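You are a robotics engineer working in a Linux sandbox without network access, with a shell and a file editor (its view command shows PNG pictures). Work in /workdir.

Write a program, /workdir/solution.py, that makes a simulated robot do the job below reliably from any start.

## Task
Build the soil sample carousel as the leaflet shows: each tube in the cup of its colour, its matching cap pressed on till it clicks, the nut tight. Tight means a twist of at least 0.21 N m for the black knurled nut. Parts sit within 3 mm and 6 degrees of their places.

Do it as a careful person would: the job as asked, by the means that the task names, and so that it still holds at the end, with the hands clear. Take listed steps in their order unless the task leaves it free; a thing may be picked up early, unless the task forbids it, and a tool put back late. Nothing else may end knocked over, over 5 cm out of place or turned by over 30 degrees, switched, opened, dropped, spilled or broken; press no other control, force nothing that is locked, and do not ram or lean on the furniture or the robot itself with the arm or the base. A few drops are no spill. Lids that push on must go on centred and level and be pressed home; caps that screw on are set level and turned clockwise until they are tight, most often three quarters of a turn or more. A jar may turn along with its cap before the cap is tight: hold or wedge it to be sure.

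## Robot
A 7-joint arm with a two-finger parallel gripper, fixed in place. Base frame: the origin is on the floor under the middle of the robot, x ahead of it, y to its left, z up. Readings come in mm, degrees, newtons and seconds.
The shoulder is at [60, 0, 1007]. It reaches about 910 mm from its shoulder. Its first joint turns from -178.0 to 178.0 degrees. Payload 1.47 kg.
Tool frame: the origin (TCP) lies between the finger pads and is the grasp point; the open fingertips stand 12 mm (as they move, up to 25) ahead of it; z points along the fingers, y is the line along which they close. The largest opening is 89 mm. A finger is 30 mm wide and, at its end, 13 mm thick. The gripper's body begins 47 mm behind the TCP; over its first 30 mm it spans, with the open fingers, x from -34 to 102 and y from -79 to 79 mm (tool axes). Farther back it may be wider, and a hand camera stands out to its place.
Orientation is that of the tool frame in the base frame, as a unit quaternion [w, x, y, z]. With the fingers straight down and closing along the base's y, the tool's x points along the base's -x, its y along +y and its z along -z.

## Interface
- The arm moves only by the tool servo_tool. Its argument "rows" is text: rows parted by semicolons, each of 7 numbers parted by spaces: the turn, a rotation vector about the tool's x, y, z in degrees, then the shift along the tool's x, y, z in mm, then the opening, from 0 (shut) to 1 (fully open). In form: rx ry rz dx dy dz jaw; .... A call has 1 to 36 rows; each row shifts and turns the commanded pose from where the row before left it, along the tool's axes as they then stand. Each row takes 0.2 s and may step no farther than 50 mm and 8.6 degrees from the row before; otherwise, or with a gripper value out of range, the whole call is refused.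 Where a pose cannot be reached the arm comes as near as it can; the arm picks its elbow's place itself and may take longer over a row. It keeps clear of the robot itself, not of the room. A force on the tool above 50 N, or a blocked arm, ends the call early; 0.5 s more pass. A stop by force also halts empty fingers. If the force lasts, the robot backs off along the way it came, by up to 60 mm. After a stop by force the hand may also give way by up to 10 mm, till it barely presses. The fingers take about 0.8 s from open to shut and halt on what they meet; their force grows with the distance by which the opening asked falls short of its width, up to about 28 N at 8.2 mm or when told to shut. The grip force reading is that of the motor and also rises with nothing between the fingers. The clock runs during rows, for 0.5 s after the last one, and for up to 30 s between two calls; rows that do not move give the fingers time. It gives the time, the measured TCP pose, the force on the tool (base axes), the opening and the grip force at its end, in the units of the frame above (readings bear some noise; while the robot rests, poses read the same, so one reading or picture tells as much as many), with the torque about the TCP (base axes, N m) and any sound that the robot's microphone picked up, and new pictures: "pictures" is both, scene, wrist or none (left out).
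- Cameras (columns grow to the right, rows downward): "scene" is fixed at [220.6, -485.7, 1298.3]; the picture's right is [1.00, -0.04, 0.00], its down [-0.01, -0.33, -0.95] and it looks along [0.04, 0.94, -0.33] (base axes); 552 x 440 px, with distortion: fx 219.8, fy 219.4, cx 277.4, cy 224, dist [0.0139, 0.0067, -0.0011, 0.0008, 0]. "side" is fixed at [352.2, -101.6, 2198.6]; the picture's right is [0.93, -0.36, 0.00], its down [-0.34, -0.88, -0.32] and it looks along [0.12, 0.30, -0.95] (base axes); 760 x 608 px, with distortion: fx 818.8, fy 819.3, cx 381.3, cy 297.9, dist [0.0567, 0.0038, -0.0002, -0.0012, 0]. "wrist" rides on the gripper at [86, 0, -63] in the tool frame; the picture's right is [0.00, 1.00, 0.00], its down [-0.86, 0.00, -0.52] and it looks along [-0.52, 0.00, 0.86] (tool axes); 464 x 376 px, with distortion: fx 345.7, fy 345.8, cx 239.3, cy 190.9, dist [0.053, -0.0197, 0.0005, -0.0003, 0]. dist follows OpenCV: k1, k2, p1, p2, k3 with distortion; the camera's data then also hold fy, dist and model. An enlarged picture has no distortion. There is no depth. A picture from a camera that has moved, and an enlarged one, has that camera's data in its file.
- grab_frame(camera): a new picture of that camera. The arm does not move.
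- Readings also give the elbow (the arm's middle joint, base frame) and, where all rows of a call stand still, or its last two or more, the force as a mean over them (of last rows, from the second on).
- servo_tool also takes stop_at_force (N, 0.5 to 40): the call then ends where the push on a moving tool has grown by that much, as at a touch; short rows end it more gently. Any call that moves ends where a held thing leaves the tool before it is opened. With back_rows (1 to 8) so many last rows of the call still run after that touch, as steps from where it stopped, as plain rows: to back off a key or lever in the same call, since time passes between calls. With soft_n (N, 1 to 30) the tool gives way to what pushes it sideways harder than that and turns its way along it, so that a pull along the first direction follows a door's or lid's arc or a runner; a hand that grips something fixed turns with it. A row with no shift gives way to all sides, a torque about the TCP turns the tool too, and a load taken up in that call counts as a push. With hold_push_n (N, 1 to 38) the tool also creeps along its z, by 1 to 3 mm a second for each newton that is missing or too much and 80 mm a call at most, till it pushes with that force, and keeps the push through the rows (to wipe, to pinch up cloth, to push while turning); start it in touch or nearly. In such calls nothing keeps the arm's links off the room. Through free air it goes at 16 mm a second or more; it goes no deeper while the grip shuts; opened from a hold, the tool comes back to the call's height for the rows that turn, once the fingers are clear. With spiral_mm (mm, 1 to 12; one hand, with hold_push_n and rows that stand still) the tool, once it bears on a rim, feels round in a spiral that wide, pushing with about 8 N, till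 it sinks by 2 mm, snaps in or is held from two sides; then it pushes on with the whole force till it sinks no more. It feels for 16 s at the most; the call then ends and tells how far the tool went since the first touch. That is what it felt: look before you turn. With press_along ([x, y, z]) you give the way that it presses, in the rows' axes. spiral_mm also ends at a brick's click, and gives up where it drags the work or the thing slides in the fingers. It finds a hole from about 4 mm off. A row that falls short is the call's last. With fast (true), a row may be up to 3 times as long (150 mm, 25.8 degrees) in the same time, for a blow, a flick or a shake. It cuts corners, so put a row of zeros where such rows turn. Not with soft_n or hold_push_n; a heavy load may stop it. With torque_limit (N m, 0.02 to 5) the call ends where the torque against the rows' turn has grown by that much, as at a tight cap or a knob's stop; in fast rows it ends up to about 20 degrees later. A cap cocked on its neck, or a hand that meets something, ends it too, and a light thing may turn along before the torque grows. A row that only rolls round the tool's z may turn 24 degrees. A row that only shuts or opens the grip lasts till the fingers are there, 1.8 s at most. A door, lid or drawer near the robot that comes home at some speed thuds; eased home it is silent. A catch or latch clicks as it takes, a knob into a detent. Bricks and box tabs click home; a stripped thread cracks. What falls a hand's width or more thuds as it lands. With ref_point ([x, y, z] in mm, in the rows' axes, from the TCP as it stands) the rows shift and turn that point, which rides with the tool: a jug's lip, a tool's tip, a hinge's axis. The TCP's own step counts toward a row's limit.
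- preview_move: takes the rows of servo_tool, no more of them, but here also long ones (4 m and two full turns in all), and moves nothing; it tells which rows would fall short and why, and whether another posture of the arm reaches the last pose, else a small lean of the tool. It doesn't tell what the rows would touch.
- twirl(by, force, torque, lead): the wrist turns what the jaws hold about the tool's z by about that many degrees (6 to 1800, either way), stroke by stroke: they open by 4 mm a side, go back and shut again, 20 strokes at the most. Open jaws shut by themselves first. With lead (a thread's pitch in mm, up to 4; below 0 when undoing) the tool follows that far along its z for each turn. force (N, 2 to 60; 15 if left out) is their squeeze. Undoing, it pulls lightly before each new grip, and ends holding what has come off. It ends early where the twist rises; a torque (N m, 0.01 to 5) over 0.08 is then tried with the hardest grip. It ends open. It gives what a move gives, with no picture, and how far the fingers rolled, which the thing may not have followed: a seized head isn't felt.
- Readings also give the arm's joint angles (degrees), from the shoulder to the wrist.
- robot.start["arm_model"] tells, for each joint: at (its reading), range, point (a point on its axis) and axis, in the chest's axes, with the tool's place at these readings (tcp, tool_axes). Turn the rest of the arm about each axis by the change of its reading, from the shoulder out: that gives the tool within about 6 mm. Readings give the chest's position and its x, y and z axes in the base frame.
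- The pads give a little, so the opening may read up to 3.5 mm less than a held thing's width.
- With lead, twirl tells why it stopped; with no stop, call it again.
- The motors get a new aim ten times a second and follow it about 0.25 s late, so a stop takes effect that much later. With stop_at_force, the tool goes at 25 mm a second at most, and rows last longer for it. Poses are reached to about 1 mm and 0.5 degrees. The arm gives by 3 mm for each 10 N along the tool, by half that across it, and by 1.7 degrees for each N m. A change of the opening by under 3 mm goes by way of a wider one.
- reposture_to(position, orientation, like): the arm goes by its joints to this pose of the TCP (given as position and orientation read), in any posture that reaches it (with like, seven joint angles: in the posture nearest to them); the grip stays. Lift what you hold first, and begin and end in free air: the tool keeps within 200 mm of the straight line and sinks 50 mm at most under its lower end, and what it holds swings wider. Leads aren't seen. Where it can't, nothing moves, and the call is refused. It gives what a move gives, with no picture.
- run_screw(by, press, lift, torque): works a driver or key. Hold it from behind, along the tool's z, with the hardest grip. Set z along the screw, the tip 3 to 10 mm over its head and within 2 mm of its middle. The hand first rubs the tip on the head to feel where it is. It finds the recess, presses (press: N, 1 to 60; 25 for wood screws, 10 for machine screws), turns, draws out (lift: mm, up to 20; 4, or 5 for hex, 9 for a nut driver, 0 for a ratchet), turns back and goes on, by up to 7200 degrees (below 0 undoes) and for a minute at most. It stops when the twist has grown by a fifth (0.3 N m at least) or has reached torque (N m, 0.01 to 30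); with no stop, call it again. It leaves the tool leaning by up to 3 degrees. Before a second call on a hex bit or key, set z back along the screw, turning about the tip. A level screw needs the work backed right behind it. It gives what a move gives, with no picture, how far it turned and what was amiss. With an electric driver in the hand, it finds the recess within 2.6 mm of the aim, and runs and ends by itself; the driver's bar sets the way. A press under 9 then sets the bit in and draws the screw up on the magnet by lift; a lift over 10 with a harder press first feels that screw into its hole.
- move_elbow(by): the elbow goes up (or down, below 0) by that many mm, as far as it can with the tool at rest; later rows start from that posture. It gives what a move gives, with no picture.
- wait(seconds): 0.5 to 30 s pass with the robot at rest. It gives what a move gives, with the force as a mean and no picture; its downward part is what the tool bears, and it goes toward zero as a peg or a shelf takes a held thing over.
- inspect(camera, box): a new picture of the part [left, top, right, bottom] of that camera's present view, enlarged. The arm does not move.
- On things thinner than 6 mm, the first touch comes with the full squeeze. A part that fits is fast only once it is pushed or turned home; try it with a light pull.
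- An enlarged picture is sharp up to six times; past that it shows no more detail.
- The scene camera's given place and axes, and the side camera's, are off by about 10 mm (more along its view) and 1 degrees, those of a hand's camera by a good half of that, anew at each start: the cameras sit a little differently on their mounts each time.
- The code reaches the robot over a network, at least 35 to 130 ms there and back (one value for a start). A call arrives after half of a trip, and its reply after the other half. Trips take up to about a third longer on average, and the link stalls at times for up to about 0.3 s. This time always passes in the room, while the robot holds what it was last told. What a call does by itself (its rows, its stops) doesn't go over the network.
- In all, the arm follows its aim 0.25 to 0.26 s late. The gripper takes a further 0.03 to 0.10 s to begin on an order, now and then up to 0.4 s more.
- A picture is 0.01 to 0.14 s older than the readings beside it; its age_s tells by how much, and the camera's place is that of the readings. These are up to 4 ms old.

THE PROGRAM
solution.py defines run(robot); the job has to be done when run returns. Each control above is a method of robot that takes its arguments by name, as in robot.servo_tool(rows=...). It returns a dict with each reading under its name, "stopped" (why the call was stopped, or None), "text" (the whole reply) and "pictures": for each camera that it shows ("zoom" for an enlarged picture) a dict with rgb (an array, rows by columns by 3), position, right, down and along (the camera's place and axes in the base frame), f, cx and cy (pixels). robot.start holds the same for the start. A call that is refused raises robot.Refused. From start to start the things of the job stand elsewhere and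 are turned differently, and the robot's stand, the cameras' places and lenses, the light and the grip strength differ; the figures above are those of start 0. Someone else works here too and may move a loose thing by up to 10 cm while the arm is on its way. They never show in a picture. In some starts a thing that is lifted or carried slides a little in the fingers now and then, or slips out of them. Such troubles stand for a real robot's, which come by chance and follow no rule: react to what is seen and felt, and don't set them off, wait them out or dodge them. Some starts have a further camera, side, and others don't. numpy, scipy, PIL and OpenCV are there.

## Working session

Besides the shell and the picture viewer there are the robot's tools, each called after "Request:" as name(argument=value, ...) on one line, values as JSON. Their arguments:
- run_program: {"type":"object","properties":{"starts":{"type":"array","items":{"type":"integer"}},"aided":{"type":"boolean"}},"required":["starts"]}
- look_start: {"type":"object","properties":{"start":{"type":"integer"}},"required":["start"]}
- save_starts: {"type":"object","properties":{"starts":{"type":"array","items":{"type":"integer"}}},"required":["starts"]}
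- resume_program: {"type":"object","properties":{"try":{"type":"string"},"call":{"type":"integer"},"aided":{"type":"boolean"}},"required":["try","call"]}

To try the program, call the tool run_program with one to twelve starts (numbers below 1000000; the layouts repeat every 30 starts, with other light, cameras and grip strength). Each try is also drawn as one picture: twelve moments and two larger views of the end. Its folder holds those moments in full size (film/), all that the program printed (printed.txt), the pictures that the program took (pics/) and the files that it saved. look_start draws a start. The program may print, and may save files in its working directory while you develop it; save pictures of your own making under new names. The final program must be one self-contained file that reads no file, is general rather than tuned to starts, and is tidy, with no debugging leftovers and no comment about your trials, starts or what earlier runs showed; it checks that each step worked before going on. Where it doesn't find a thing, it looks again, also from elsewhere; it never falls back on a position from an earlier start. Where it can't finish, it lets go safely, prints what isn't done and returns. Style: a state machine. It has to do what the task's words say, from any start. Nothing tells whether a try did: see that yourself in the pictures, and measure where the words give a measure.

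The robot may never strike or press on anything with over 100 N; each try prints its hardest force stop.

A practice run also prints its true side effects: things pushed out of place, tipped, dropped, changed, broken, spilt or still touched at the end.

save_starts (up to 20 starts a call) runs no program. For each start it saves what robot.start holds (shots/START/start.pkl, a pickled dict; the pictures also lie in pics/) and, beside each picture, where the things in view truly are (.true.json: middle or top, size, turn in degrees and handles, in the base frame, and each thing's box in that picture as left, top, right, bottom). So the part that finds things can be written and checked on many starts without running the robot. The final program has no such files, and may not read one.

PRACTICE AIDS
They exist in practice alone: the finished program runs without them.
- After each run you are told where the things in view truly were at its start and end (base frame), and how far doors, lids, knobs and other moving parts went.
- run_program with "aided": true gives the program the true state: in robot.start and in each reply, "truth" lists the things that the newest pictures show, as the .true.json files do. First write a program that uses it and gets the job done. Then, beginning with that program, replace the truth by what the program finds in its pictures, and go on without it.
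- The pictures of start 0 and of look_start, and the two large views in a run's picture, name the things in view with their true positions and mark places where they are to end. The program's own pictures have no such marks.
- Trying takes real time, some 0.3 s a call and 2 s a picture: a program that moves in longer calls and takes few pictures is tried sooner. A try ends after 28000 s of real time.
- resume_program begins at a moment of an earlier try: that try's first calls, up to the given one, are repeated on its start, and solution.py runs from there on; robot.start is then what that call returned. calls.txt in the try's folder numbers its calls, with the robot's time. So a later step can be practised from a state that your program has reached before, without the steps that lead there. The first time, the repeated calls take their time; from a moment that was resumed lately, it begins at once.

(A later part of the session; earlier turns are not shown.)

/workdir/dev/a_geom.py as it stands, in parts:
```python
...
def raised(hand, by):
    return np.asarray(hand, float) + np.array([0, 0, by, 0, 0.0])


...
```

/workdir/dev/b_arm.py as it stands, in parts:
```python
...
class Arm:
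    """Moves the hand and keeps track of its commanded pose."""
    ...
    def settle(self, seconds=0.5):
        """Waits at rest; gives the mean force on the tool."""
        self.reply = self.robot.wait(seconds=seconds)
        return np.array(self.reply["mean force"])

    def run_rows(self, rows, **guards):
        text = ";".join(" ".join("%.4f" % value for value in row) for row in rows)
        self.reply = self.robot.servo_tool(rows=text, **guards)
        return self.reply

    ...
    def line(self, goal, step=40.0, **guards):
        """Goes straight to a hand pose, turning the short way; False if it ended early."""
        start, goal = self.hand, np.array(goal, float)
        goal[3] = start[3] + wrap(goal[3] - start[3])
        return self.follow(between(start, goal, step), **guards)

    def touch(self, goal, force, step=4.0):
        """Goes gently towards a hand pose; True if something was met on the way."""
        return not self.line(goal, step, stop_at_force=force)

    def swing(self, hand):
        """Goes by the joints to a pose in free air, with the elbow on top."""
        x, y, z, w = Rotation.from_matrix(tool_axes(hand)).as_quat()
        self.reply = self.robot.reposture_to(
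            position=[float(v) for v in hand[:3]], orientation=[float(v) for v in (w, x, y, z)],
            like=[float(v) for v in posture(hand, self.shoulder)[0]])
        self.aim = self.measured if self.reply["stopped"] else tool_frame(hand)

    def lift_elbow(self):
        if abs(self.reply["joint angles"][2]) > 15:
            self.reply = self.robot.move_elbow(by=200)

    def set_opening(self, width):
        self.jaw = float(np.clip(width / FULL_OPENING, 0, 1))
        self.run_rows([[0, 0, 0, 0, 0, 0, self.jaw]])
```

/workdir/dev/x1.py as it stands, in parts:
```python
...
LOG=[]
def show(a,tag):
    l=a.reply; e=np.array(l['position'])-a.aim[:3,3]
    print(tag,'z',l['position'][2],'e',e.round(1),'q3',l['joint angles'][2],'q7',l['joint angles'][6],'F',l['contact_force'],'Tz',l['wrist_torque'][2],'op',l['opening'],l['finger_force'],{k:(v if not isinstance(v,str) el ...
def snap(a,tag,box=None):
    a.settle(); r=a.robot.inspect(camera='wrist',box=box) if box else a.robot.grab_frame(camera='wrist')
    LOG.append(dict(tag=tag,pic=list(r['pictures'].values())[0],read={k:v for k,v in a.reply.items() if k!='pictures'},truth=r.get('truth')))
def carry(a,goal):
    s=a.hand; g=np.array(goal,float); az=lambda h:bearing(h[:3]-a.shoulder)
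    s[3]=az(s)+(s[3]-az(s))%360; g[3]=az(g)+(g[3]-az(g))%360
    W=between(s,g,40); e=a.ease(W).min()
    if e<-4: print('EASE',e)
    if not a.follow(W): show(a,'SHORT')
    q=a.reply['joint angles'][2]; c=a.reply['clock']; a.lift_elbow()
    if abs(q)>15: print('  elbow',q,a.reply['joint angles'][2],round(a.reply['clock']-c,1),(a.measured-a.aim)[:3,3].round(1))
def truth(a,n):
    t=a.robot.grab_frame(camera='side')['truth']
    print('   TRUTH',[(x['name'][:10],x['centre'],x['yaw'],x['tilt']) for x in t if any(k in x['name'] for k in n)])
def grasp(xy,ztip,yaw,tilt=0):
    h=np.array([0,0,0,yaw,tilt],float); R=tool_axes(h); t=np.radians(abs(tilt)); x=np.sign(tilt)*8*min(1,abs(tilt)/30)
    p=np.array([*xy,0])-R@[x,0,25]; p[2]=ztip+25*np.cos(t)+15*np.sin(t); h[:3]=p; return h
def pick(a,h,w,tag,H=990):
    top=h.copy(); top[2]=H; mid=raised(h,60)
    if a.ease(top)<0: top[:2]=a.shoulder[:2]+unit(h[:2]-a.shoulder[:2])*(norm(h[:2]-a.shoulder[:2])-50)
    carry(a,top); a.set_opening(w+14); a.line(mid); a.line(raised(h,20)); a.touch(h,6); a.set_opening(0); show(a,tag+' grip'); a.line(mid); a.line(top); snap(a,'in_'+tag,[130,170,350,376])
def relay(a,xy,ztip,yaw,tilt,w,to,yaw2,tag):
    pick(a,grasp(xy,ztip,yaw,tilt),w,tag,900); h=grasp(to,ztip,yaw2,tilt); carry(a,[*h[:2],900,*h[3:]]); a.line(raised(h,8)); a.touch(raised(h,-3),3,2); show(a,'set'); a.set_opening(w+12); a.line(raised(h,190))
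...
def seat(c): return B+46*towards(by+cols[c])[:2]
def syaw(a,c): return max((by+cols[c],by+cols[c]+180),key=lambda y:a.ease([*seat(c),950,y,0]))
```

Request:
resume_program(try="007_start0", call=71, aided=true)

```text
start 0: the program ran to its end; ended at 362 s after 195 calls; force stops 0; side effects: none; picture: runs/008_start0/film.png
truly, at the start (base frame, mm): brass collar middle [499.0, 246.0, 744.0], turned -73.0 degrees; white cup plate middle [386.0, 595.0, 762.0], turned -112.0 degrees; grey guide plate middle [694.0, 337.0, 761.0], turned -124.0 degrees; orange star keeper middle [853.0, 243.0, 750.0], turned -142.0 degrees; red sample tube middle [403.0, 271.0, 777.0], turned -142.0 degrees; yellow sample tube middle [520.0, 358.0, 783.0], turned 5.0 degrees; green sample tube middle [248.0, 646.0, 777.0], turned -167.0 degrees; blue sample tube middle [213.0, 610.0, 777.0], turned -71.0 degrees; purple sample tube middle [385.0, 344.0, 777.0], turned 92.0 degrees; red tube cap middle [545.0, 559.0, 747.0], turned -15.0 degrees; yellow tube cap middle [646.0, 467.0, 747.0], turned -116.0 degrees; green tube cap middle [708.0, 33.0, 747.0], turned -120.0 degrees; blue tube cap middle [615.0, 235.0, 747.0], turned 176.0 degrees; purple tube cap middle [563.0, 299.0, 747.0], turned -3.0 degrees; black knurled nut middle [555.0, 139.0, 750.0], turned 157.0 degrees
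truly, at the end (base frame, mm): white cup plate middle [502.0, 403.0, 823.0], turned -46.0 degrees; grey guide plate middle [502.0, 403.0, 866.0], turned -46.0 degrees; orange star keeper middle [853.0, 243.0, 750.0], turned -142.0 degrees; red sample tube middle [469.0, 371.0, 842.0], turned -128.0 degrees; yellow sample tube middle [522.0, 361.0, 842.0], turned 58.0 degrees; green sample tube middle [548.0, 409.0, 842.0], turned 155.0 degrees; blue sample tube middle [511.0, 448.0, 842.0], turned -36.0 degrees; purple sample tube middle [462.0, 425.0, 842.0], turned 26.0 degrees; red tube cap middle [545.0, 559.0, 747.0], turned -15.0 degrees; yellow tube cap middle [646.0, 467.0, 747.0], turned -116.0 degrees; green tube cap middle [708.0, 33.0, 747.0], turned -120.0 degrees; blue tube cap middle [511.0, 448.0, 879.0], turned -134.0 degrees; purple tube cap middle [462.0, 425.0, 879.0], turned -104.0 degrees; black knurled nut middle [550.0, 139.0, 750.0], turned 157.0 degrees; carousel leaflet middle [771.0, 589.0, 873.0], turned -38.0 degrees
511.0, 448.0, 879.0], -135.0, 0)]
  elbow 17.8 17.8 0.9 [-1.5  0.2  0.5]
purplecap grip z 767.9 e [-0.5 -0.9 -0.1] q3 14.5 q7 -40.9 F [0.3, -0.4, 0.4] Tz 0.0 op 31.4 27.6 
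purple touch z 907.6 e [-0.4  0.3  0. ] q3 8.9 q7 75.6 F [0.1, -0.7, 1.7] Tz 0.05 op 31.4 28.1 {'stopped': 'stopped in row 10: the force on the tool changed by as much as was asked; the commanded pose now lies on the r'}
  press z 907.5 e [-0.4  0.4  0.9] q3 8.9 q7 75.6 F [0.1, 0.6, 2.0] Tz -0.01 op 31.4 27.5 
  press z 907.3 e [-0.6  0.   1.7] q3 8.9 q7 75.5 F [-0.5, 1.0, 3.6] Tz 0.02 op 31.4 27.8 
  press z 907.1 e [-0.6  0.3  2.5] q3 8.9 q7 75.5 F [-1.5, 0.2, 5.3] Tz 0.05 op 31.4 28.0 
  press z 906.8 e [-0.2  1.   3.2] q3 8.9 q7 75.6 F [-0.3, -0.9, 5.9] Tz 0.03 op 31.4 27.6 
  press z 906.8 e [0.  0.8 4.2] q3 8.9 q7 75.5 F [-0.9, -0.2, 6.3] Tz 0.02 op 31.4 27.4 
  press z 906.7 e [0.3 0.9 5.1] q3 8.9 q7 75.5 F [-1.1, 0.3, 6.3] Tz 0.0 op 31.4 27.9 
  press z 906.4 e [0.6 1.2 5.8] q3 8.9 q7 75.5 F [-1.6, 0.1, 7.8] Tz 0.02 op 31.4 27.7 
  press z 906.2 e [0.4 0.9 6.6] q3 8.9 q7 75.5 F [-1.2, 0.6, 9.2] Tz 0.04 op 31.4 27.6 
  press z 906.1 e [0.6 1.6 7.5] q3 8.9 q7 75.5 F [0.1, 0.4, 10.8] Tz -0.01 op 31.4 27.7 
  press z 906.1 e [0.9 1.8 8.5] q3 8.9 q7 75.5 F [-0.9, 0.2, 11.8] Tz 0.0 op 31.4 27.4 
  press z 905.6 e [1.6 2.1 9. ] q3 8.9 q7 75.5 F [-0.9, 1.1, 12.7] Tz -0.04 op 31.4 28.4 
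  press z 905.5 e [1.4 1.7 9.9] q3 8.9 q7 75.5 F [-0.1, 0.5, 12.3] Tz -0.03 op 31.4 28.6 
  press z 904.2 e [1.5 2.3 9.6] q3 8.9 q7 75.5 F [0.8, 1.0, 12.8] Tz -0.04 op 31.4 28.1 
  press z 899.9 e [1.1 1.  6.3] q3 8.8 q7 75.8 F [0.5, -0.7, 8.8] Tz 0.01 op 31.4 28.3 
  press z 899.5 e [1.  0.9 6.9] q3 8.8 q7 75.8 F [-0.5, 0.2, 9.0] Tz -0.01 op 31.4 27.7 
  press z 898.3 e [1.6 1.1 6.7] q3 8.7 q7 75.9 F [-0.2, -1.2, 11.3] Tz 0.01 op 31.1 27.7 
  press z 898.2 e [1.4 0.8 7.6] q3 8.7 q7 75.9 F [0.2, -0.6, 11.8] Tz 0.03 op 31.1 27.8 
  press z 898.1 e [1.4 1.3 8.5] q3 8.7 q7 76.0 F [-0.5, -0.4, 12.5] Tz -0.02 op 31.1 27.4 
  press z 897.7 e [1.5 0.7 9.1] q3 8.7 q7 76.0 F [-1.9, -1.6, 13.5] Tz -0.06 op 31.1 28.1 {'heard': 'snap'}
  press z 897.6 e [ 1.4  1.  10. ] q3 8.7 q7 76.1 F [-1.5, -2.2, 14.7] Tz 0.02 op 31.1 27.9 
  press z 897.6 e [ 1.4  1.  11. ] q3 8.7 q7 76.0 F [-1.4, -0.8, 16.1] Tz -0.05 op 31.1 28.2 
  press z 897.4 e [ 1.3  1.9 11.8] q3 8.7 q7 76.1 F [-2.0, -2.0, 16.3] Tz -0.04 op 31.1 28.4 
   TRUTH [('purple sam', [462.0, 425.0, 842.0], 26.0, 0), ('purple tub', [462.0, 425.0, 879.0], -104.0, 0)]
```

```bash
cd /workdir; d=$(ls -d runs/*/ | tail -1); echo $d; cat $d/printed.txt | sed 's/ e \[.*q7 [-0-9.]*//' | cut -c1-330 | head -80; tail -1 $d/calls.txt
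```

```text
runs/008_start0/
grey grip z 787.2 F [0.3, -0.5, -0.4] Tz -0.01 op 23.3 28.0 
grey on z 892.3 F [-0.4, -0.6, 0.4] Tz 0.01 op 23.3 28.1 {'stopped': 'stopped in row 24: the force on the tool changed by as much as was asked; the commanded pose now lies on the r'}
   TRUTH [('white cup ', [502.0, 403.0, 823.0], -44.0, 0), ('grey guide', [502.0, 403.0, 866.0], -45.0, 0)]
yellowtube grip z 818.3 F [-0.4, -0.2, 0.4] Tz 0.0 op 26.1 27.6 
yellow in z 882.9 F [-0.2, -0.4, 0.7] Tz 0.0 op 26.1 27.8 {'stopped': 'stopped in row 21: the force on the tool changed by as much as was asked; the commanded pose now lies on the r'}
redtube grip z 818.9 F [-0.3, -0.4, -0.2] Tz 0.0 op 25.5 28.3 
red in z 883.7 F [-0.4, -0.8, 0.3] Tz -0.02 op 25.5 28.2 {'stopped': 'stopped in row 21: the force on the tool changed by as much as was asked; the commanded pose now lies on the r'}
purpletube grip z 818.4 F [0.3, -0.6, 0.7] Tz 0.01 op 25.5 27.8 
purple in z 883.3 F [-0.4, 0.4, 0.9] Tz 0.0 op 25.5 27.8 {'stopped': 'stopped in row 21: the force on the tool changed by as much as was asked; the commanded pose now lies on the r'}
  elbow 21.6 21.6 1.0 [ 0.8 -0.6  0.1]
bluetube grip z 818.1 F [0.3, 0.9, 0.0] Tz 0.03 op 26.2 27.9 
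  elbow 20.5 20.5 1.0 [ 0.1 -0.   0.4]
blue in z 883.3 F [-0.6, 0.4, 0.5] Tz 0.02 op 26.2 28.0 {'stopped': 'stopped in row 21: the force on the tool changed by as much as was asked; the commanded pose now lies on the r'}
  elbow 20.8 20.9 0.9 [-0.6  0.4 -0.7]
greentube grip z 817.5 F [-0.7, -0.3, 0.2] Tz 0.04 op 25.9 28.1 
green in z 882.0 F [0.5, -0.1, 1.2] Tz 0.02 op 25.9 28.1 {'stopped': 'stopped in row 21: the force on the tool changed by as much as was asked; the commanded pose now lies on the r'}
   TRUTH [('white cup ', [502.0, 403.0, 823.0], -45.0, 0), ('grey guide', [502.0, 403.0, 866.0], -45.0, 0), ('red sample', [470.0, 370.0, 842.0], -127.0, 0), ('yellow sam', [523.0, 362.0, 842.0], 60.0, 0), ('green samp', [547.0, 410.0, 842.0], 157.0, 0), ('blue sampl', [509.0, 448.0, 842.0], -34.0, 0), ('purple sam', [460.0, 423
bluecap grip z 768.3 F [-0.1, -0.6, 0.5] Tz 0.02 op 32.2 28.2 
  elbow 20.0 20.0 0.9 [ 0.5 -0.1 -0.5]
blue touch z 900.1 F [-0.3, 1.2, 0.3] Tz -0.01 op 32.2 28.2 {'stopped': 'stopped in row 13: the force on the tool changed by as much as was asked; the commanded pose now lies on the r', 'heard': 'snap'}
  press z 900.0 F [-0.1, 0.2, 1.5] Tz -0.04 op 32.2 28.0 
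  press z 899.9 F [-0.1, -1.0, 1.8] Tz -0.01 op 32.2 28.2 
  press z 899.8 F [0.4, -1.0, 3.2] Tz 0.01 op 32.2 27.9 
  press z 899.7 F [-0.3, -0.1, 4.4] Tz 0.01 op 32.2 27.5 
  press z 899.7 F [-0.1, 0.3, 6.0] Tz -0.02 op 32.2 27.9 
  press z 899.4 F [-0.7, -0.1, 7.9] Tz 0.02 op 32.2 28.1 
  press z 899.4 F [-0.2, -0.5, 8.2] Tz -0.02 op 32.2 27.7 
  press z 899.4 F [-0.1, -0.8, 9.7] Tz -0.02 op 32.2 27.8 
  press z 899.3 F [-0.3, -2.2, 10.9] Tz 0.02 op 32.2 27.7 
  press z 899.3 F [-0.9, -1.3, 13.3] Tz -0.03 op 32.2 27.8 
  press z 899.3 F [-1.0, -1.0, 13.9] Tz 0.01 op 32.2 27.5 
  press z 899.2 F [-1.0, -1.3, 14.0] Tz -0.02 op 32.2 27.9 
  press z 899.3 F [-1.8, -1.2, 15.5] Tz -0.01 op 32.2 27.7 
  press z 899.2 F [-2.1, -1.2, 17.5] Tz -0.03 op 32.2 27.5 
  press z 899.2 F [-1.0, -2.2, 17.9] Tz 0.0 op 32.2 27.6 
  press z 899.2 F [-1.6, -2.2, 19.9] Tz 0.0 op 32.2 27.7 
  press z 899.1 F [-2.1, -3.0, 20.1] Tz 0.02 op 32.2 27.6 
  press z 898.1 F [-1.8, -3.0, 20.4] Tz -0.03 op 32.2 28.0 
  press z 897.8 F [-1.2, -3.0, 20.3] Tz 0.01 op 32.2 27.9 
  press z 896.7 F [-0.3, -2.6, 20.9] Tz 0.03 op 32.2 27.4 
  press z 895.6 F [-1.0, -3.2, 20.1] Tz 0.04 op 31.7 27.7 
  press z 894.9 F [-1.1, -1.7, 20.0] Tz -0.01 op 31.7 27.8 
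   TRUTH [('blue sampl', [511.0, 448.0, 842.0], -36.0, 0), ('blue tube ', [511.0, 448.0, 879.0], -135.0, 0)]
  elbow 17.8 17.8 0.9 [-1.5  0.2  0.5]
purplecap grip z 767.9 F [0.3, -0.4, 0.4] Tz 0.0 op 31.4 27.6 
purple touch z 907.6 F [0.1, -0.7, 1.7] Tz 0.05 op 31.4 28.1 {'stopped': 'stopped in row 10: the force on the tool changed by as much as was asked; the commanded pose now lies on the r'}
  press z 907.5 F [0.1, 0.6, 2.0] Tz -0.01 op 31.4 27.5 
  press z 907.3 F [-0.5, 1.0, 3.6] Tz 0.02 op 31.4 27.8 
  press z 907.1 F [-1.5, 0.2, 5.3] Tz 0.05 op 31.4 28.0 
  press z 906.8 F [-0.3, -0.9, 5.9] Tz 0.03 op 31.4 27.6 
  press z 906.8 F [-0.9, -0.2, 6.3] Tz 0.02 op 31.4 27.4 
  press z 906.7 F [-1.1, 0.3, 6.3] Tz 0.0 op 31.4 27.9 
  press z 906.4 F [-1.6, 0.1, 7.8] Tz 0.02 op 31.4 27.7 
  press z 906.2 F [-1.2, 0.6, 9.2] Tz 0.04 op 31.4 27.6 
  press z 906.1 F [0.1, 0.4, 10.8] Tz -0.01 op 31.4 27.7 
  press z 906.1 F [-0.9, 0.2, 11.8] Tz 0.0 op 31.4 27.4 
  press z 905.6 F [-0.9, 1.1, 12.7] Tz -0.04 op 31.4 28.4 
  press z 905.5 F [-0.1, 0.5, 12.3] Tz -0.03 op 31.4 28.6 
  press z 904.2 F [0.8, 1.0, 12.8] Tz -0.04 op 31.4 28.1 
  press z 899.9 F [0.5, -0.7, 8.8] Tz 0.01 op 31.4 28.3 
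  press z 899.5 F [-0.5, 0.2, 9.0] Tz -0.01 op 31.4 27.7 
  press z 898.3 F [-0.2, -1.2, 11.3] Tz 0.01 op 31.1 27.7 
  press z 898.2 F [0.2, -0.6, 11.8] Tz 0.03 op 31.1 27.8 
  press z 898.1 F [-0.5, -0.4, 12.5] Tz -0.02 op 31.1 27.4 
  press z 897.7 F [-1.9, -1.6, 13.5] Tz -0.06 op 31.1 28.1 {'heard': 'snap'}
  press z 897.6 F [-1.5, -2.2, 14.7] Tz 0.02 op 31.1 27.9 
  press z 897.6 F [-1.4, -0.8, 16.1] Tz -0.05 op 31.1 28.2 
  press z 897.4 F [-2.0, -2.0, 16.3] Tz -0.04 op 31.1 28.4 
   TRUTH [('purple sam', [462.0, 425.0, 842.0], 26.0, 0), ('purple tub', [462.0, 425.0, 879.0], -104.0, 0)]
266 361.7 s grab_frame
```

```bash
cd /workdir
python3 - <<'E'
import re
s=open('/workdir/dev/b_arm.py').read()
s=s.replace('''    def lift_elbow(self):
        if abs(self.reply["joint angles"][2]) > 15:
            self.reply = self.robot.move_elbow(by=200)
''','''    def lift_elbow(self):
        """Undoes the sideways drift of the elbow."""
        if abs(self.reply["joint angles"][2]) > 25:
            self.swing(self.hand)
''')
open('/workdir/dev/b_arm.py','w').write(s)
E
cat dev/a_geom.py dev/b_arm.py dev/x1.py > solution.py; cat >> solution.py <<'E'
def run(robot):
    a=Arm(robot); a.reply=robot.wait(seconds=.5); a.aim=a.measured; a.swing(np.array([*B,1010,-140,0.]))
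    relay(a,(545,559),742.5,-131,-15,32,(480,240),-150,'redcap'); truth(a,['red tube'])
    relay(a,(646,467),742.5,-141,-18,32,(600,250),-150,'yellowcap'); truth(a,['yellow tube'])
    relay(a,(853,243),746.5,-163,-33,24,(620,90),-171,'star'); truth(a,['star'])
    T={t['name']:t for t in robot.grab_frame(camera='side')['truth']}
    for c,y,off,sp in (('green',-170,[2.5,0],4),('red',-150,[0,0],0),('yellow',-150,[0,1.5],0)):
        xy=T[c+' tube cap']['centre'][:2]
        pick(a,grasp(xy,743,y),32,c+'cap'); carry(a,[*(seat(c)+off),990,syaw(a,c),0]); a.line(raised(a.hand,-65)); snap(a,'over_cap')
        a.touch(raised(a.hand,-30),3,2); show(a,c+' touch'); c0=a.reply['clock']
        a.run_rows([[0,0,0,0,0,0,0]]*5,hold_push_n=12,**(dict(spiral_mm=sp) if sp else {})); show(a,'push %.1f'%(a.reply['clock']-c0)); print(a.reply['text'][-500:] if sp else '')
        a.aim=a.measured; print(a.settle()); show(a,'after')
        a.set_opening(40); a.line(raised(a.hand,100)); show(a,'up'); truth(a,[c]); snap(a,'capped')
    s=T['orange star keeper']; pick(a,grasp(s['centre'][:2],746.5,-220),24,'star'); carry(a,[*B,975,-220+by-s['yaw'],0]); snap(a,'over_star')
    a.touch(raised(a.hand,-65),5,3); show(a,'star on'); a.set_opening(36); a.line(raised(a.hand,70)); truth(a,['star','nut'])
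    pick(a,grasp(T['black knurled nut']['centre'][:2],747,-170),32,'nut'); carry(a,[*B,975,-140,0]); snap(a,'over_nut'); snap(a,'over_nut',[130,150,350,376])
    a.touch(raised(a.hand,-40),3,2); show(a,'nut touch')
    pickle.dump(LOG,open('log.pkl','wb'))
    for i in range(3):
        c0=a.reply['clock']; a.reply=robot.twirl(by=1800,force=15,torque=0.28,lead=1.25); print('%.1f'%(a.reply['clock']-c0), [l for l in a.reply['text'].split('\n') if not l.startswith(('chest','elbow','orient'))]); truth(a,['nut','star'])
E
```

```text
(no output)
```

Request:
resume_program(try="008_start0", call=266, aided=true)

```text
start 0: the program ran to its end; ended at 665 s after 156 calls; force stops 2, the hardest at 51 N; side effects: none; picture: runs/009_start0/film.png
truly, at the start (base frame, mm): brass collar middle [499.0, 246.0, 744.0], turned -73.0 degrees; white cup plate middle [386.0, 595.0, 762.0], turned -112.0 degrees; grey guide plate middle [694.0, 337.0, 761.0], turned -124.0 degrees; orange star keeper middle [853.0, 243.0, 750.0], turned -142.0 degrees; red sample tube middle [403.0, 271.0, 777.0], turned -142.0 degrees; yellow sample tube middle [520.0, 358.0, 783.0], turned 5.0 degrees; green sample tube middle [248.0, 646.0, 777.0], turned -167.0 degrees; blue sample tube middle [213.0, 610.0, 777.0], turned -71.0 degrees; purple sample tube middle [385.0, 344.0, 777.0], turned 92.0 degrees; red tube cap middle [545.0, 559.0, 747.0], turned -15.0 degrees; yellow tube cap middle [646.0, 467.0, 747.0], turned -116.0 degrees; green tube cap middle [708.0, 33.0, 747.0], turned -120.0 degrees; blue tube cap middle [615.0, 235.0, 747.0], turned 176.0 degrees; purple tube cap middle [563.0, 299.0, 747.0], turned -3.0 degrees; black knurled nut middle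 [555.0, 139.0, 750.0], turned 157.0 degrees
truly, at the end (base frame, mm): white cup plate middle [502.0, 403.0, 823.0], turned -42.0 degrees; grey guide plate middle [502.0, 403.0, 866.0], turned -42.0 degrees; orange star keeper middle [498.0, 406.0, 915.0], turned -153.0 degrees; red sample tube middle [471.0, 370.0, 842.0], turned -132.0 degrees; yellow sample tube middle [524.0, 364.0, 842.0], turned 58.0 degrees; green sample tube middle [547.0, 413.0, 842.0], turned 164.0 degrees; blue sample tube middle [508.0, 449.0, 842.0], turned -94.0 degrees; purple sample tube middle [461.0, 423.0, 842.0], turned 20.0 degrees; yellow tube cap middle [524.0, 365.0, 883.0], turned -42.0 degrees; green tube cap middle [547.0, 413.0, 879.0], turned -123.0 degrees; blue tube cap middle [508.0, 449.0, 880.0], turned 89.0 degrees; purple tube cap middle [461.0, 423.0, 879.0], turned -109.0 degrees; black knurled nut middle [407.0, 299.0, 750.0], turned -149.0 degrees; carousel leaflet middle [771.0, 589.0, 873.0], turned -38.0 degrees
H [('yellow sam', [524.0, 364.0, 842.0], 58.0, 0), ('yellow tub', [524.0, 365.0, 883.0], -42.0, 14)]
  elbow -15.7 -15.7 0.0 [ 0.3 -0.3 -6.7]
star grip z 770.4 e [-1.7  0.1  1.3] q3 -14.6 q7 41.3 F [-0.2, 0.7, 1.8] Tz 0.01 op 23.8 28.4 {'stops so far': '2, the hardest at 51 N'}
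star on z 953.7 e [-0.2  1.1  0. ] q3 7.5 q7 -21.0 F [-0.2, 0.4, 1.0] Tz 0.01 op 23.8 27.8 {'stopped': 'stopped in row 10: the force on the tool changed by as much as was asked; the commanded pose now lies on the r', 'stops so far': '2, the hardest at 51 N'}
   TRUTH [('orange sta', [506.0, 407.0, 929.0], -41.0, 44), ('black knur', [550.0, 139.0, 750.0], 157.0, 0)]
nut grip z 772.8 e [-1.5 -0.8  0.8] q3 -4.2 q7 3.3 F [0.1, -0.7, 2.2] Tz 0.01 op 32.1 27.7 {'stops so far': '2, the hardest at 51 N'}
nut touch z 958.1 e [-0.4 -0.2  0. ] q3 5.6 q7 3.8 F [-0.4, 0.1, -0.2] Tz 0.02 op 32.1 28.0 {'stopped': 'stopped in row 11: the force on the tool changed by as much as was asked; the commanded pose now lies on the r', 'stops so far': '2, the hardest at 51 N'}
63.5 ['clock: 632.7', 'position: [500.4, 399.6, 961.0]', 'contact_force: [0.6, -0.6, -0.2]', 'mean force: [-0.08, -0.04, 0.19]', 'wrist_torque: [0.0, 0.01, -0.01]', 'opening: 47.7', 'finger_force: 0.1', 'joint angles: [49.2, 25.8, -9.2, 83.7, 4.6, 71.7, 160.1]', 'stops so far: 2, the hardest at 51 N', 'fingers rolled: 1060.0', 'strokes: 7']
   TRUTH [('orange sta', [500.0, 407.0, 915.0], -153.0, 1), ('black knur', [503.0, 404.0, 935.0], -159.0, 1)]
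29.7 ['clock: 662.4', 'position: [501.0, 399.7, 957.3]', 'contact_force: [-1.0, -0.2, -0.1]', 'mean force: [-0.02, -0.09, 0.21]', 'wrist_torque: [0.0, -0.02, 0.04]', 'opening: 0.0', 'finger_force: 16.5', 'joint angles: [28.1, 26.6, 18.2, 84.2, -8.3, 71.3, -12.1]', 'heard: thud', 'stops so far: 2, the hardest at 51 N', 'fingers rolled: 180.0', 'strokes: 2', 'stopped: the grip shut on nothing']
   TRUTH [('orange sta', [498.0, 406.0, 915.0], -153.0, 6), ('black knur', [407.0, 299.0, 750.0], -149.0, 180)]
2.2 ['clock: 664.6', 'position: [501.0, 399.7, 957.3]', 'contact_force: [0.2, -0.1, -0.3]', 'mean force: [0.05, 0.0, -0.08]', 'wrist_torque: [0.03, -0.01, 0.0]', 'opening: 0.0', 'finger_force: 15.4', 'joint angles: [28.1, 26.6, 18.2, 84.2, -8.3, 71.3, -12.1]', 'stops so far: 2, the hardest at 51 N', 'fingers rolled: 0.0', 'strokes: 0', 'stopped: the jaws are shut, and hold nothing']
   TRUTH [('orange sta', [498.0, 406.0, 915.0], -153.0, 6), ('black knur', [407.0, 299.0, 750.0], -149.0, 180)]
```

```bash
cd /workdir; d=$(ls -d runs/*/ | tail -1); echo $d; cat $d/printed.txt | sed 's/ q3 .*q7 [-0-9.]*//' | cut -c1-420 | grep -v "^chest\|^joint\|^elbow\|^[0-9]*\.[0-9] \[" | head -60; tail -1 $d/calls.txt
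```

```text
runs/009_start0/
redcap grip z 770.5 e [ 0.1  0.2 -0. ] F [0.6, -0.5, 0.1] Tz 0.01 op 31.8 28.2 
SHORT z 916.4 e [0. 0. 0.] F [-1.6, 1.5, 0.4] Tz 0.06 op 31.7 28.0 {'stopped': 'stopped in row 7: the force on the tool passed its limit at 51 N (the readings are from after the stop); the c', 'heard': 'pop', 'stops so far': '1, the hardest at 51 N'}
set z 911.0 e [0. 0. 0.] F [-2.7, 1.1, 0.3] Tz 0.23 op 10.8 27.5 {'stopped': 'stopped in row 3: the force on the tool changed by as much as was asked; the commanded pose now lies on the ro', 'stops so far': '2, the hardest at 51 N'}
   TRUTH [('red tube c', [500.0, 588.0, 747.0], 86.0, 0)]
yellowcap grip z 771.0 e [ 3.4 -2.2  0.1] F [1.7, 0.0, 0.5] Tz 0.0 op 31.7 28.0 {'stops so far': '2, the hardest at 51 N'}
set z 771.0 e [ 0.8 -1.   0. ] F [0.1, 0.8, 0.6] Tz -0.02 op 31.7 27.6 {'stopped': 'stopped in row 6: the force on the tool changed by as much as was asked; the commanded pose now lies on the ro', 'stops so far': '2, the hardest at 51 N'}
   TRUTH [('yellow tub', [600.0, 248.0, 747.0], -126.0, 0)]
star grip z 775.1 e [ 0.3 -4.6 -0.5] F [-0.3, -0.1, -0.2] Tz -0.01 op 23.5 28.3 {'stops so far': '2, the hardest at 51 N'}
EASE -13.014790083413928
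set z 775.1 e [0. 0. 0.] F [0.9, -0.3, 0.7] Tz 0.01 op 23.5 27.8 {'stopped': 'stopped in row 6: the force on the tool changed by as much as was asked; the commanded pose now lies on the ro', 'stops so far': '2, the hardest at 51 N'}
   TRUTH [('orange sta', [619.0, 93.0, 750.0], -150.0, 0)]
greencap grip z 769.0 e [-0.2  0.5  1. ] F [-0.7, -0.6, 2.3] Tz 0.0 op 31.3 27.9 {'stops so far': '2, the hardest at 51 N'}
green touch z 908.8 e [0.2 0.6 0. ] F [0.5, -0.1, 1.1] Tz -0.01 op 31.3 28.0 {'stopped': 'stopped in row 11: the force on the tool changed by as much as was asked; the commanded pose now lies on the r', 'stops so far': '2, the hardest at 51 N'}
push 5.5 z 900.0 e [-0.5  2.  -8.8] F [-0.4, -0.3, 1.6] Tz 0.03 op 31.2 28.2 {'stopped': 'stopped in row 5: it sank and bears again, or is held from two sides; the commanded pose is now the measured o', 'the tool went since the first touch': [-1.6, 0.8, -7.9], 'heard': 'snap', 'stops so far': '2, the hardest at 51 N'}
0.03]
opening: 31.2
finger_force: 28.2
the tool went since the first touch: [-1.6, 0.8, -7.9]
heard: snap
stops so far: 2, the hardest at 51 N
stopped in row 5: it sank and bears again, or is held from two sides; the commanded pose is now the measured one
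[ 0.79 -0.12  0.85]
after z 900.0 e [0.1 0.  0. ] F [1.2, 0.5, 1.0] Tz -0.02 op 31.2 27.5 {'stops so far': '2, the hardest at 51 N'}
up z 1000.7 e [-0.4 -0.1  0.7] F [-0.5, 0.2, -1.4] Tz 0.01 op 40.5 0.2 {'stops so far': '2, the hardest at 51 N'}
   TRUTH [('green samp', [546.0, 412.0, 842.0], 163.0, 0), ('green tube', [546.0, 412.0, 879.0], -123.0, 0)]
EASE -6.5821505163315805
redcap grip z 826.6 e [ 0.1 -0.6  0.3] F [-0.1, 0.5, -0.4] Tz -0.03 op 0.1 23.0 {'stops so far': '2, the hardest at 51 N'}
red touch z 904.4 e [0.4 0.1 0. ] F [0.0, 0.6, 1.1] Tz 0.02 op 0.1 22.5 {'stopped': 'stopped in row 13: the force on the tool changed by as much as was asked; the commanded pose now lies on the r', 'stops so far': '2, the hardest at 51 N'}
push 1.7 z 903.7 e [ 1.1  0.6 -0.7] F [-2.4, -2.3, 14.4] Tz -0.01 op 0.1 21.8 {'stops so far': '2, the hardest at 51 N'}

[-1.91 -1.52 12.92]
after z 903.6 e [ 0.1  0.1 -0.1] F [-3.1, -2.3, 12.6] Tz -0.02 op 0.1 22.1 {'stops so far': '2, the hardest at 51 N'}
up z 994.6 e [-0.2  0.3 -9.1] F [-1.0, -0.7, 0.6] Tz -0.01 op 39.9 0.1 {'stops so far': '2, the hardest at 51 N'}
   TRUTH [('red sample', [471.0, 370.0, 842.0], -131.0, 0)]
yellowcap grip z 765.0 e [0.2 0.3 1.4] F [1.0, 0.8, 2.5] Tz 0.02 op 31.3 27.9 {'stops so far': '2, the hardest at 51 N'}
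yellow touch z 904.4 e [ 1.4 -0.9  0. ] F [-0.1, -0.1, 1.5] Tz 0.01 op 31.3 28.2 {'stopped': 'stopped in row 14: the force on the tool changed by as much as was asked; the commanded pose now lies on the r', 'stops so far': '2, the hardest at 51 N'}
push 1.6 z 899.8 e [ 2.  -0.7 -4.6] F [0.9, -0.6, 7.0] Tz 0.0 op 31.3 28.0 {'stops so far': '2, the hardest at 51 N'}

[ 0.24 -0.34  5.52]
after z 898.1 e [-0.3 -0.2 -1.7] F [0.3, 0.0, 5.2] Tz 0.01 op 31.3 28.0 {'stops so far': '2, the hardest at 51 N'}
up z 993.0 e [-0.8  0.  -6.8] F [0.0, 0.0, 0.2] Tz -0.04 op 39.5 0.0 {'stops so far': '2, the hardest at 51 N'}
   TRUTH [('yellow sam', [524.0, 364.0, 842.0], 58.0, 0), ('yellow tub', [524.0, 365.0, 883.0], -42.0, 14)]
  elbow -15.7 -15.7 0.0 [ 0.3 -0.3 -6.7]
star grip z 770.4 e [-1.7  0.1  1.3] F [-0.2, 0.7, 1.8] Tz 0.01 op 23.8 28.4 {'stops so far': '2, the hardest at 51 N'}
star on z 953.7 e [-0.2  1.1  0. ] F [-0.2, 0.4, 1.0] Tz 0.01 op 23.8 27.8 {'stopped': 'stopped in row 10: the force on the tool changed by as much as was asked; the commanded pose now lies on the r', 'stops so far': '2, the hardest at 51 N'}
   TRUTH [('orange sta', [506.0, 407.0, 929.0], -41.0, 44), ('black knur', [550.0, 139.0, 750.0], 157.0, 0)]
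nut grip z 772.8 e [-1.5 -0.8  0.8] F [0.1, -0.7, 2.2] Tz 0.01 op 32.1 27.7 {'stops so far': '2, the hardest at 51 N'}
nut touch z 958.1 e [-0.4 -0.2  0. ] F [-0.4, 0.1, -0.2] Tz 0.02 op 32.1 28.0 {'stopped': 'stopped in row 11: the force on the tool changed by as much as was asked; the commanded pose now lies on the r', 'stops so far': '2, the hardest at 51 N'}
   TRUTH [('orange sta', [500.0, 407.0, 915.0], -153.0, 1), ('black knur', [503.0, 404.0, 935.0], -159.0, 1)]
   TRUTH [('orange sta', [498.0, 406.0, 915.0], -153.0, 6), ('black knur', [407.0, 299.0, 750.0], -149.0, 180)]
   TRUTH [('orange sta', [498.0, 406.0, 915.0], -153.0, 6), ('black knur', [407.0, 299.0, 750.0], -149.0, 180)]
422 664.8 s grab_frame
```

```bash
cd /workdir && ls -la . dev runs shots | head -120
```

```text
.:
total 48
drwxr-xr-x  7 agent agent  4096 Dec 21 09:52 .
drwxr-xr-x 22 root  root   4096 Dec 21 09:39 ..
drwxr-xr-x  2 agent agent  4096 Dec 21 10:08 dev
drwxr-xr-x  2 agent agent  4096 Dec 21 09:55 pics
drwxr-xr-x  9 agent agent  4096 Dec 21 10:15 runs
drwxr-xr-x 22 agent agent  4096 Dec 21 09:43 shots
-rw-r--r--  1 agent agent 13676 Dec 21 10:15 solution.py
drwxr-xr-x  3 agent agent  4096 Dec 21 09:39 start0

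dev:
total 60
drwxr-xr-x 2 agent agent 4096 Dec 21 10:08 .
drwxr-xr-x 7 agent agent 4096 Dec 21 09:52 ..
-rw-r--r-- 1 agent agent 3004 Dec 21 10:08 a_geom.py
-rw-r--r-- 1 agent agent 6088 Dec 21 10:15 b_arm.py
-rw-r--r-- 1 agent agent  528 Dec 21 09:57 cal0.pkl
-rw-r--r-- 1 agent agent 4922 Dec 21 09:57 meas.py
-rw-r--r-- 1 agent agent 3658 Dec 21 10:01 meas2.py
-rw-r--r-- 1 agent agent 5454 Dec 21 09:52 mini.py
-rw-r--r-- 1 agent agent  649 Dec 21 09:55 sheet.py
-rw-r--r-- 1 agent agent 2301 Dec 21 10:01 t.py
-rw-r--r-- 1 agent agent  172 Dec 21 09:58 tip.pkl
-rw-r--r-- 1 agent agent 2646 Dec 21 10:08 x1.py

runs:
total 36
drwxr-xr-x 9 agent agent 4096 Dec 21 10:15 .
drwxr-xr-x 7 agent agent 4096 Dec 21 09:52 ..
drwxr-xr-x 3 agent agent 4096 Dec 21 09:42 002_start1
drwxr-xr-x 4 agent agent 4096 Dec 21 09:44 004_start0
drwxr-xr-x 4 agent agent 4096 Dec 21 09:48 005_start0
drwxr-xr-x 4 agent agent 4096 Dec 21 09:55 006_start0
drwxr-xr-x 4 agent agent 4096 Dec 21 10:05 007_start0
drwxr-xr-x 4 agent agent 4096 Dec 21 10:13 008_start0
drwxr-xr-x 4 agent agent 4096 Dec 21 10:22 009_start0

shots:
total 88
drwxr-xr-x 22 agent agent 4096 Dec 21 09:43 .
drwxr-xr-x  7 agent agent 4096 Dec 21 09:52 ..
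drwxr-xr-x  3 agent agent 4096 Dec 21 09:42 0
drwxr-xr-x  3 agent agent 4096 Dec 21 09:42 1
drwxr-xr-x  3 agent agent 4096 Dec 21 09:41 10
drwxr-xr-x  3 agent agent 4096 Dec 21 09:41 11
drwxr-xr-x  3 agent agent 4096 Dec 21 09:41 12
drwxr-xr-x  3 agent agent 4096 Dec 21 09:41 13
drwxr-xr-x  3 agent agent 4096 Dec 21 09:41 14
drwxr-xr-x  3 agent agent 4096 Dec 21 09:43 15
drwxr-xr-x  3 agent agent 4096 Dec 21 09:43 16
drwxr-xr-x  3 agent agent 4096 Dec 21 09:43 17
drwxr-xr-x  3 agent agent 4096 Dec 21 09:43 18
drwxr-xr-x  3 agent agent 4096 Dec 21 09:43 19
drwxr-xr-x  3 agent agent 4096 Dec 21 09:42 2
drwxr-xr-x  3 agent agent 4096 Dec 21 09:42 3
drwxr-xr-x  3 agent agent 4096 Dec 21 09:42 4
drwxr-xr-x  3 agent agent 4096 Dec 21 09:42 5
drwxr-xr-x  3 agent agent 4096 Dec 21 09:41 6
drwxr-xr-x  3 agent agent 4096 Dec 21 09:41 7
drwxr-xr-x  3 agent agent 4096 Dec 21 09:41 8
drwxr-xr-x  3 agent agent 4096 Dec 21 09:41 9
```

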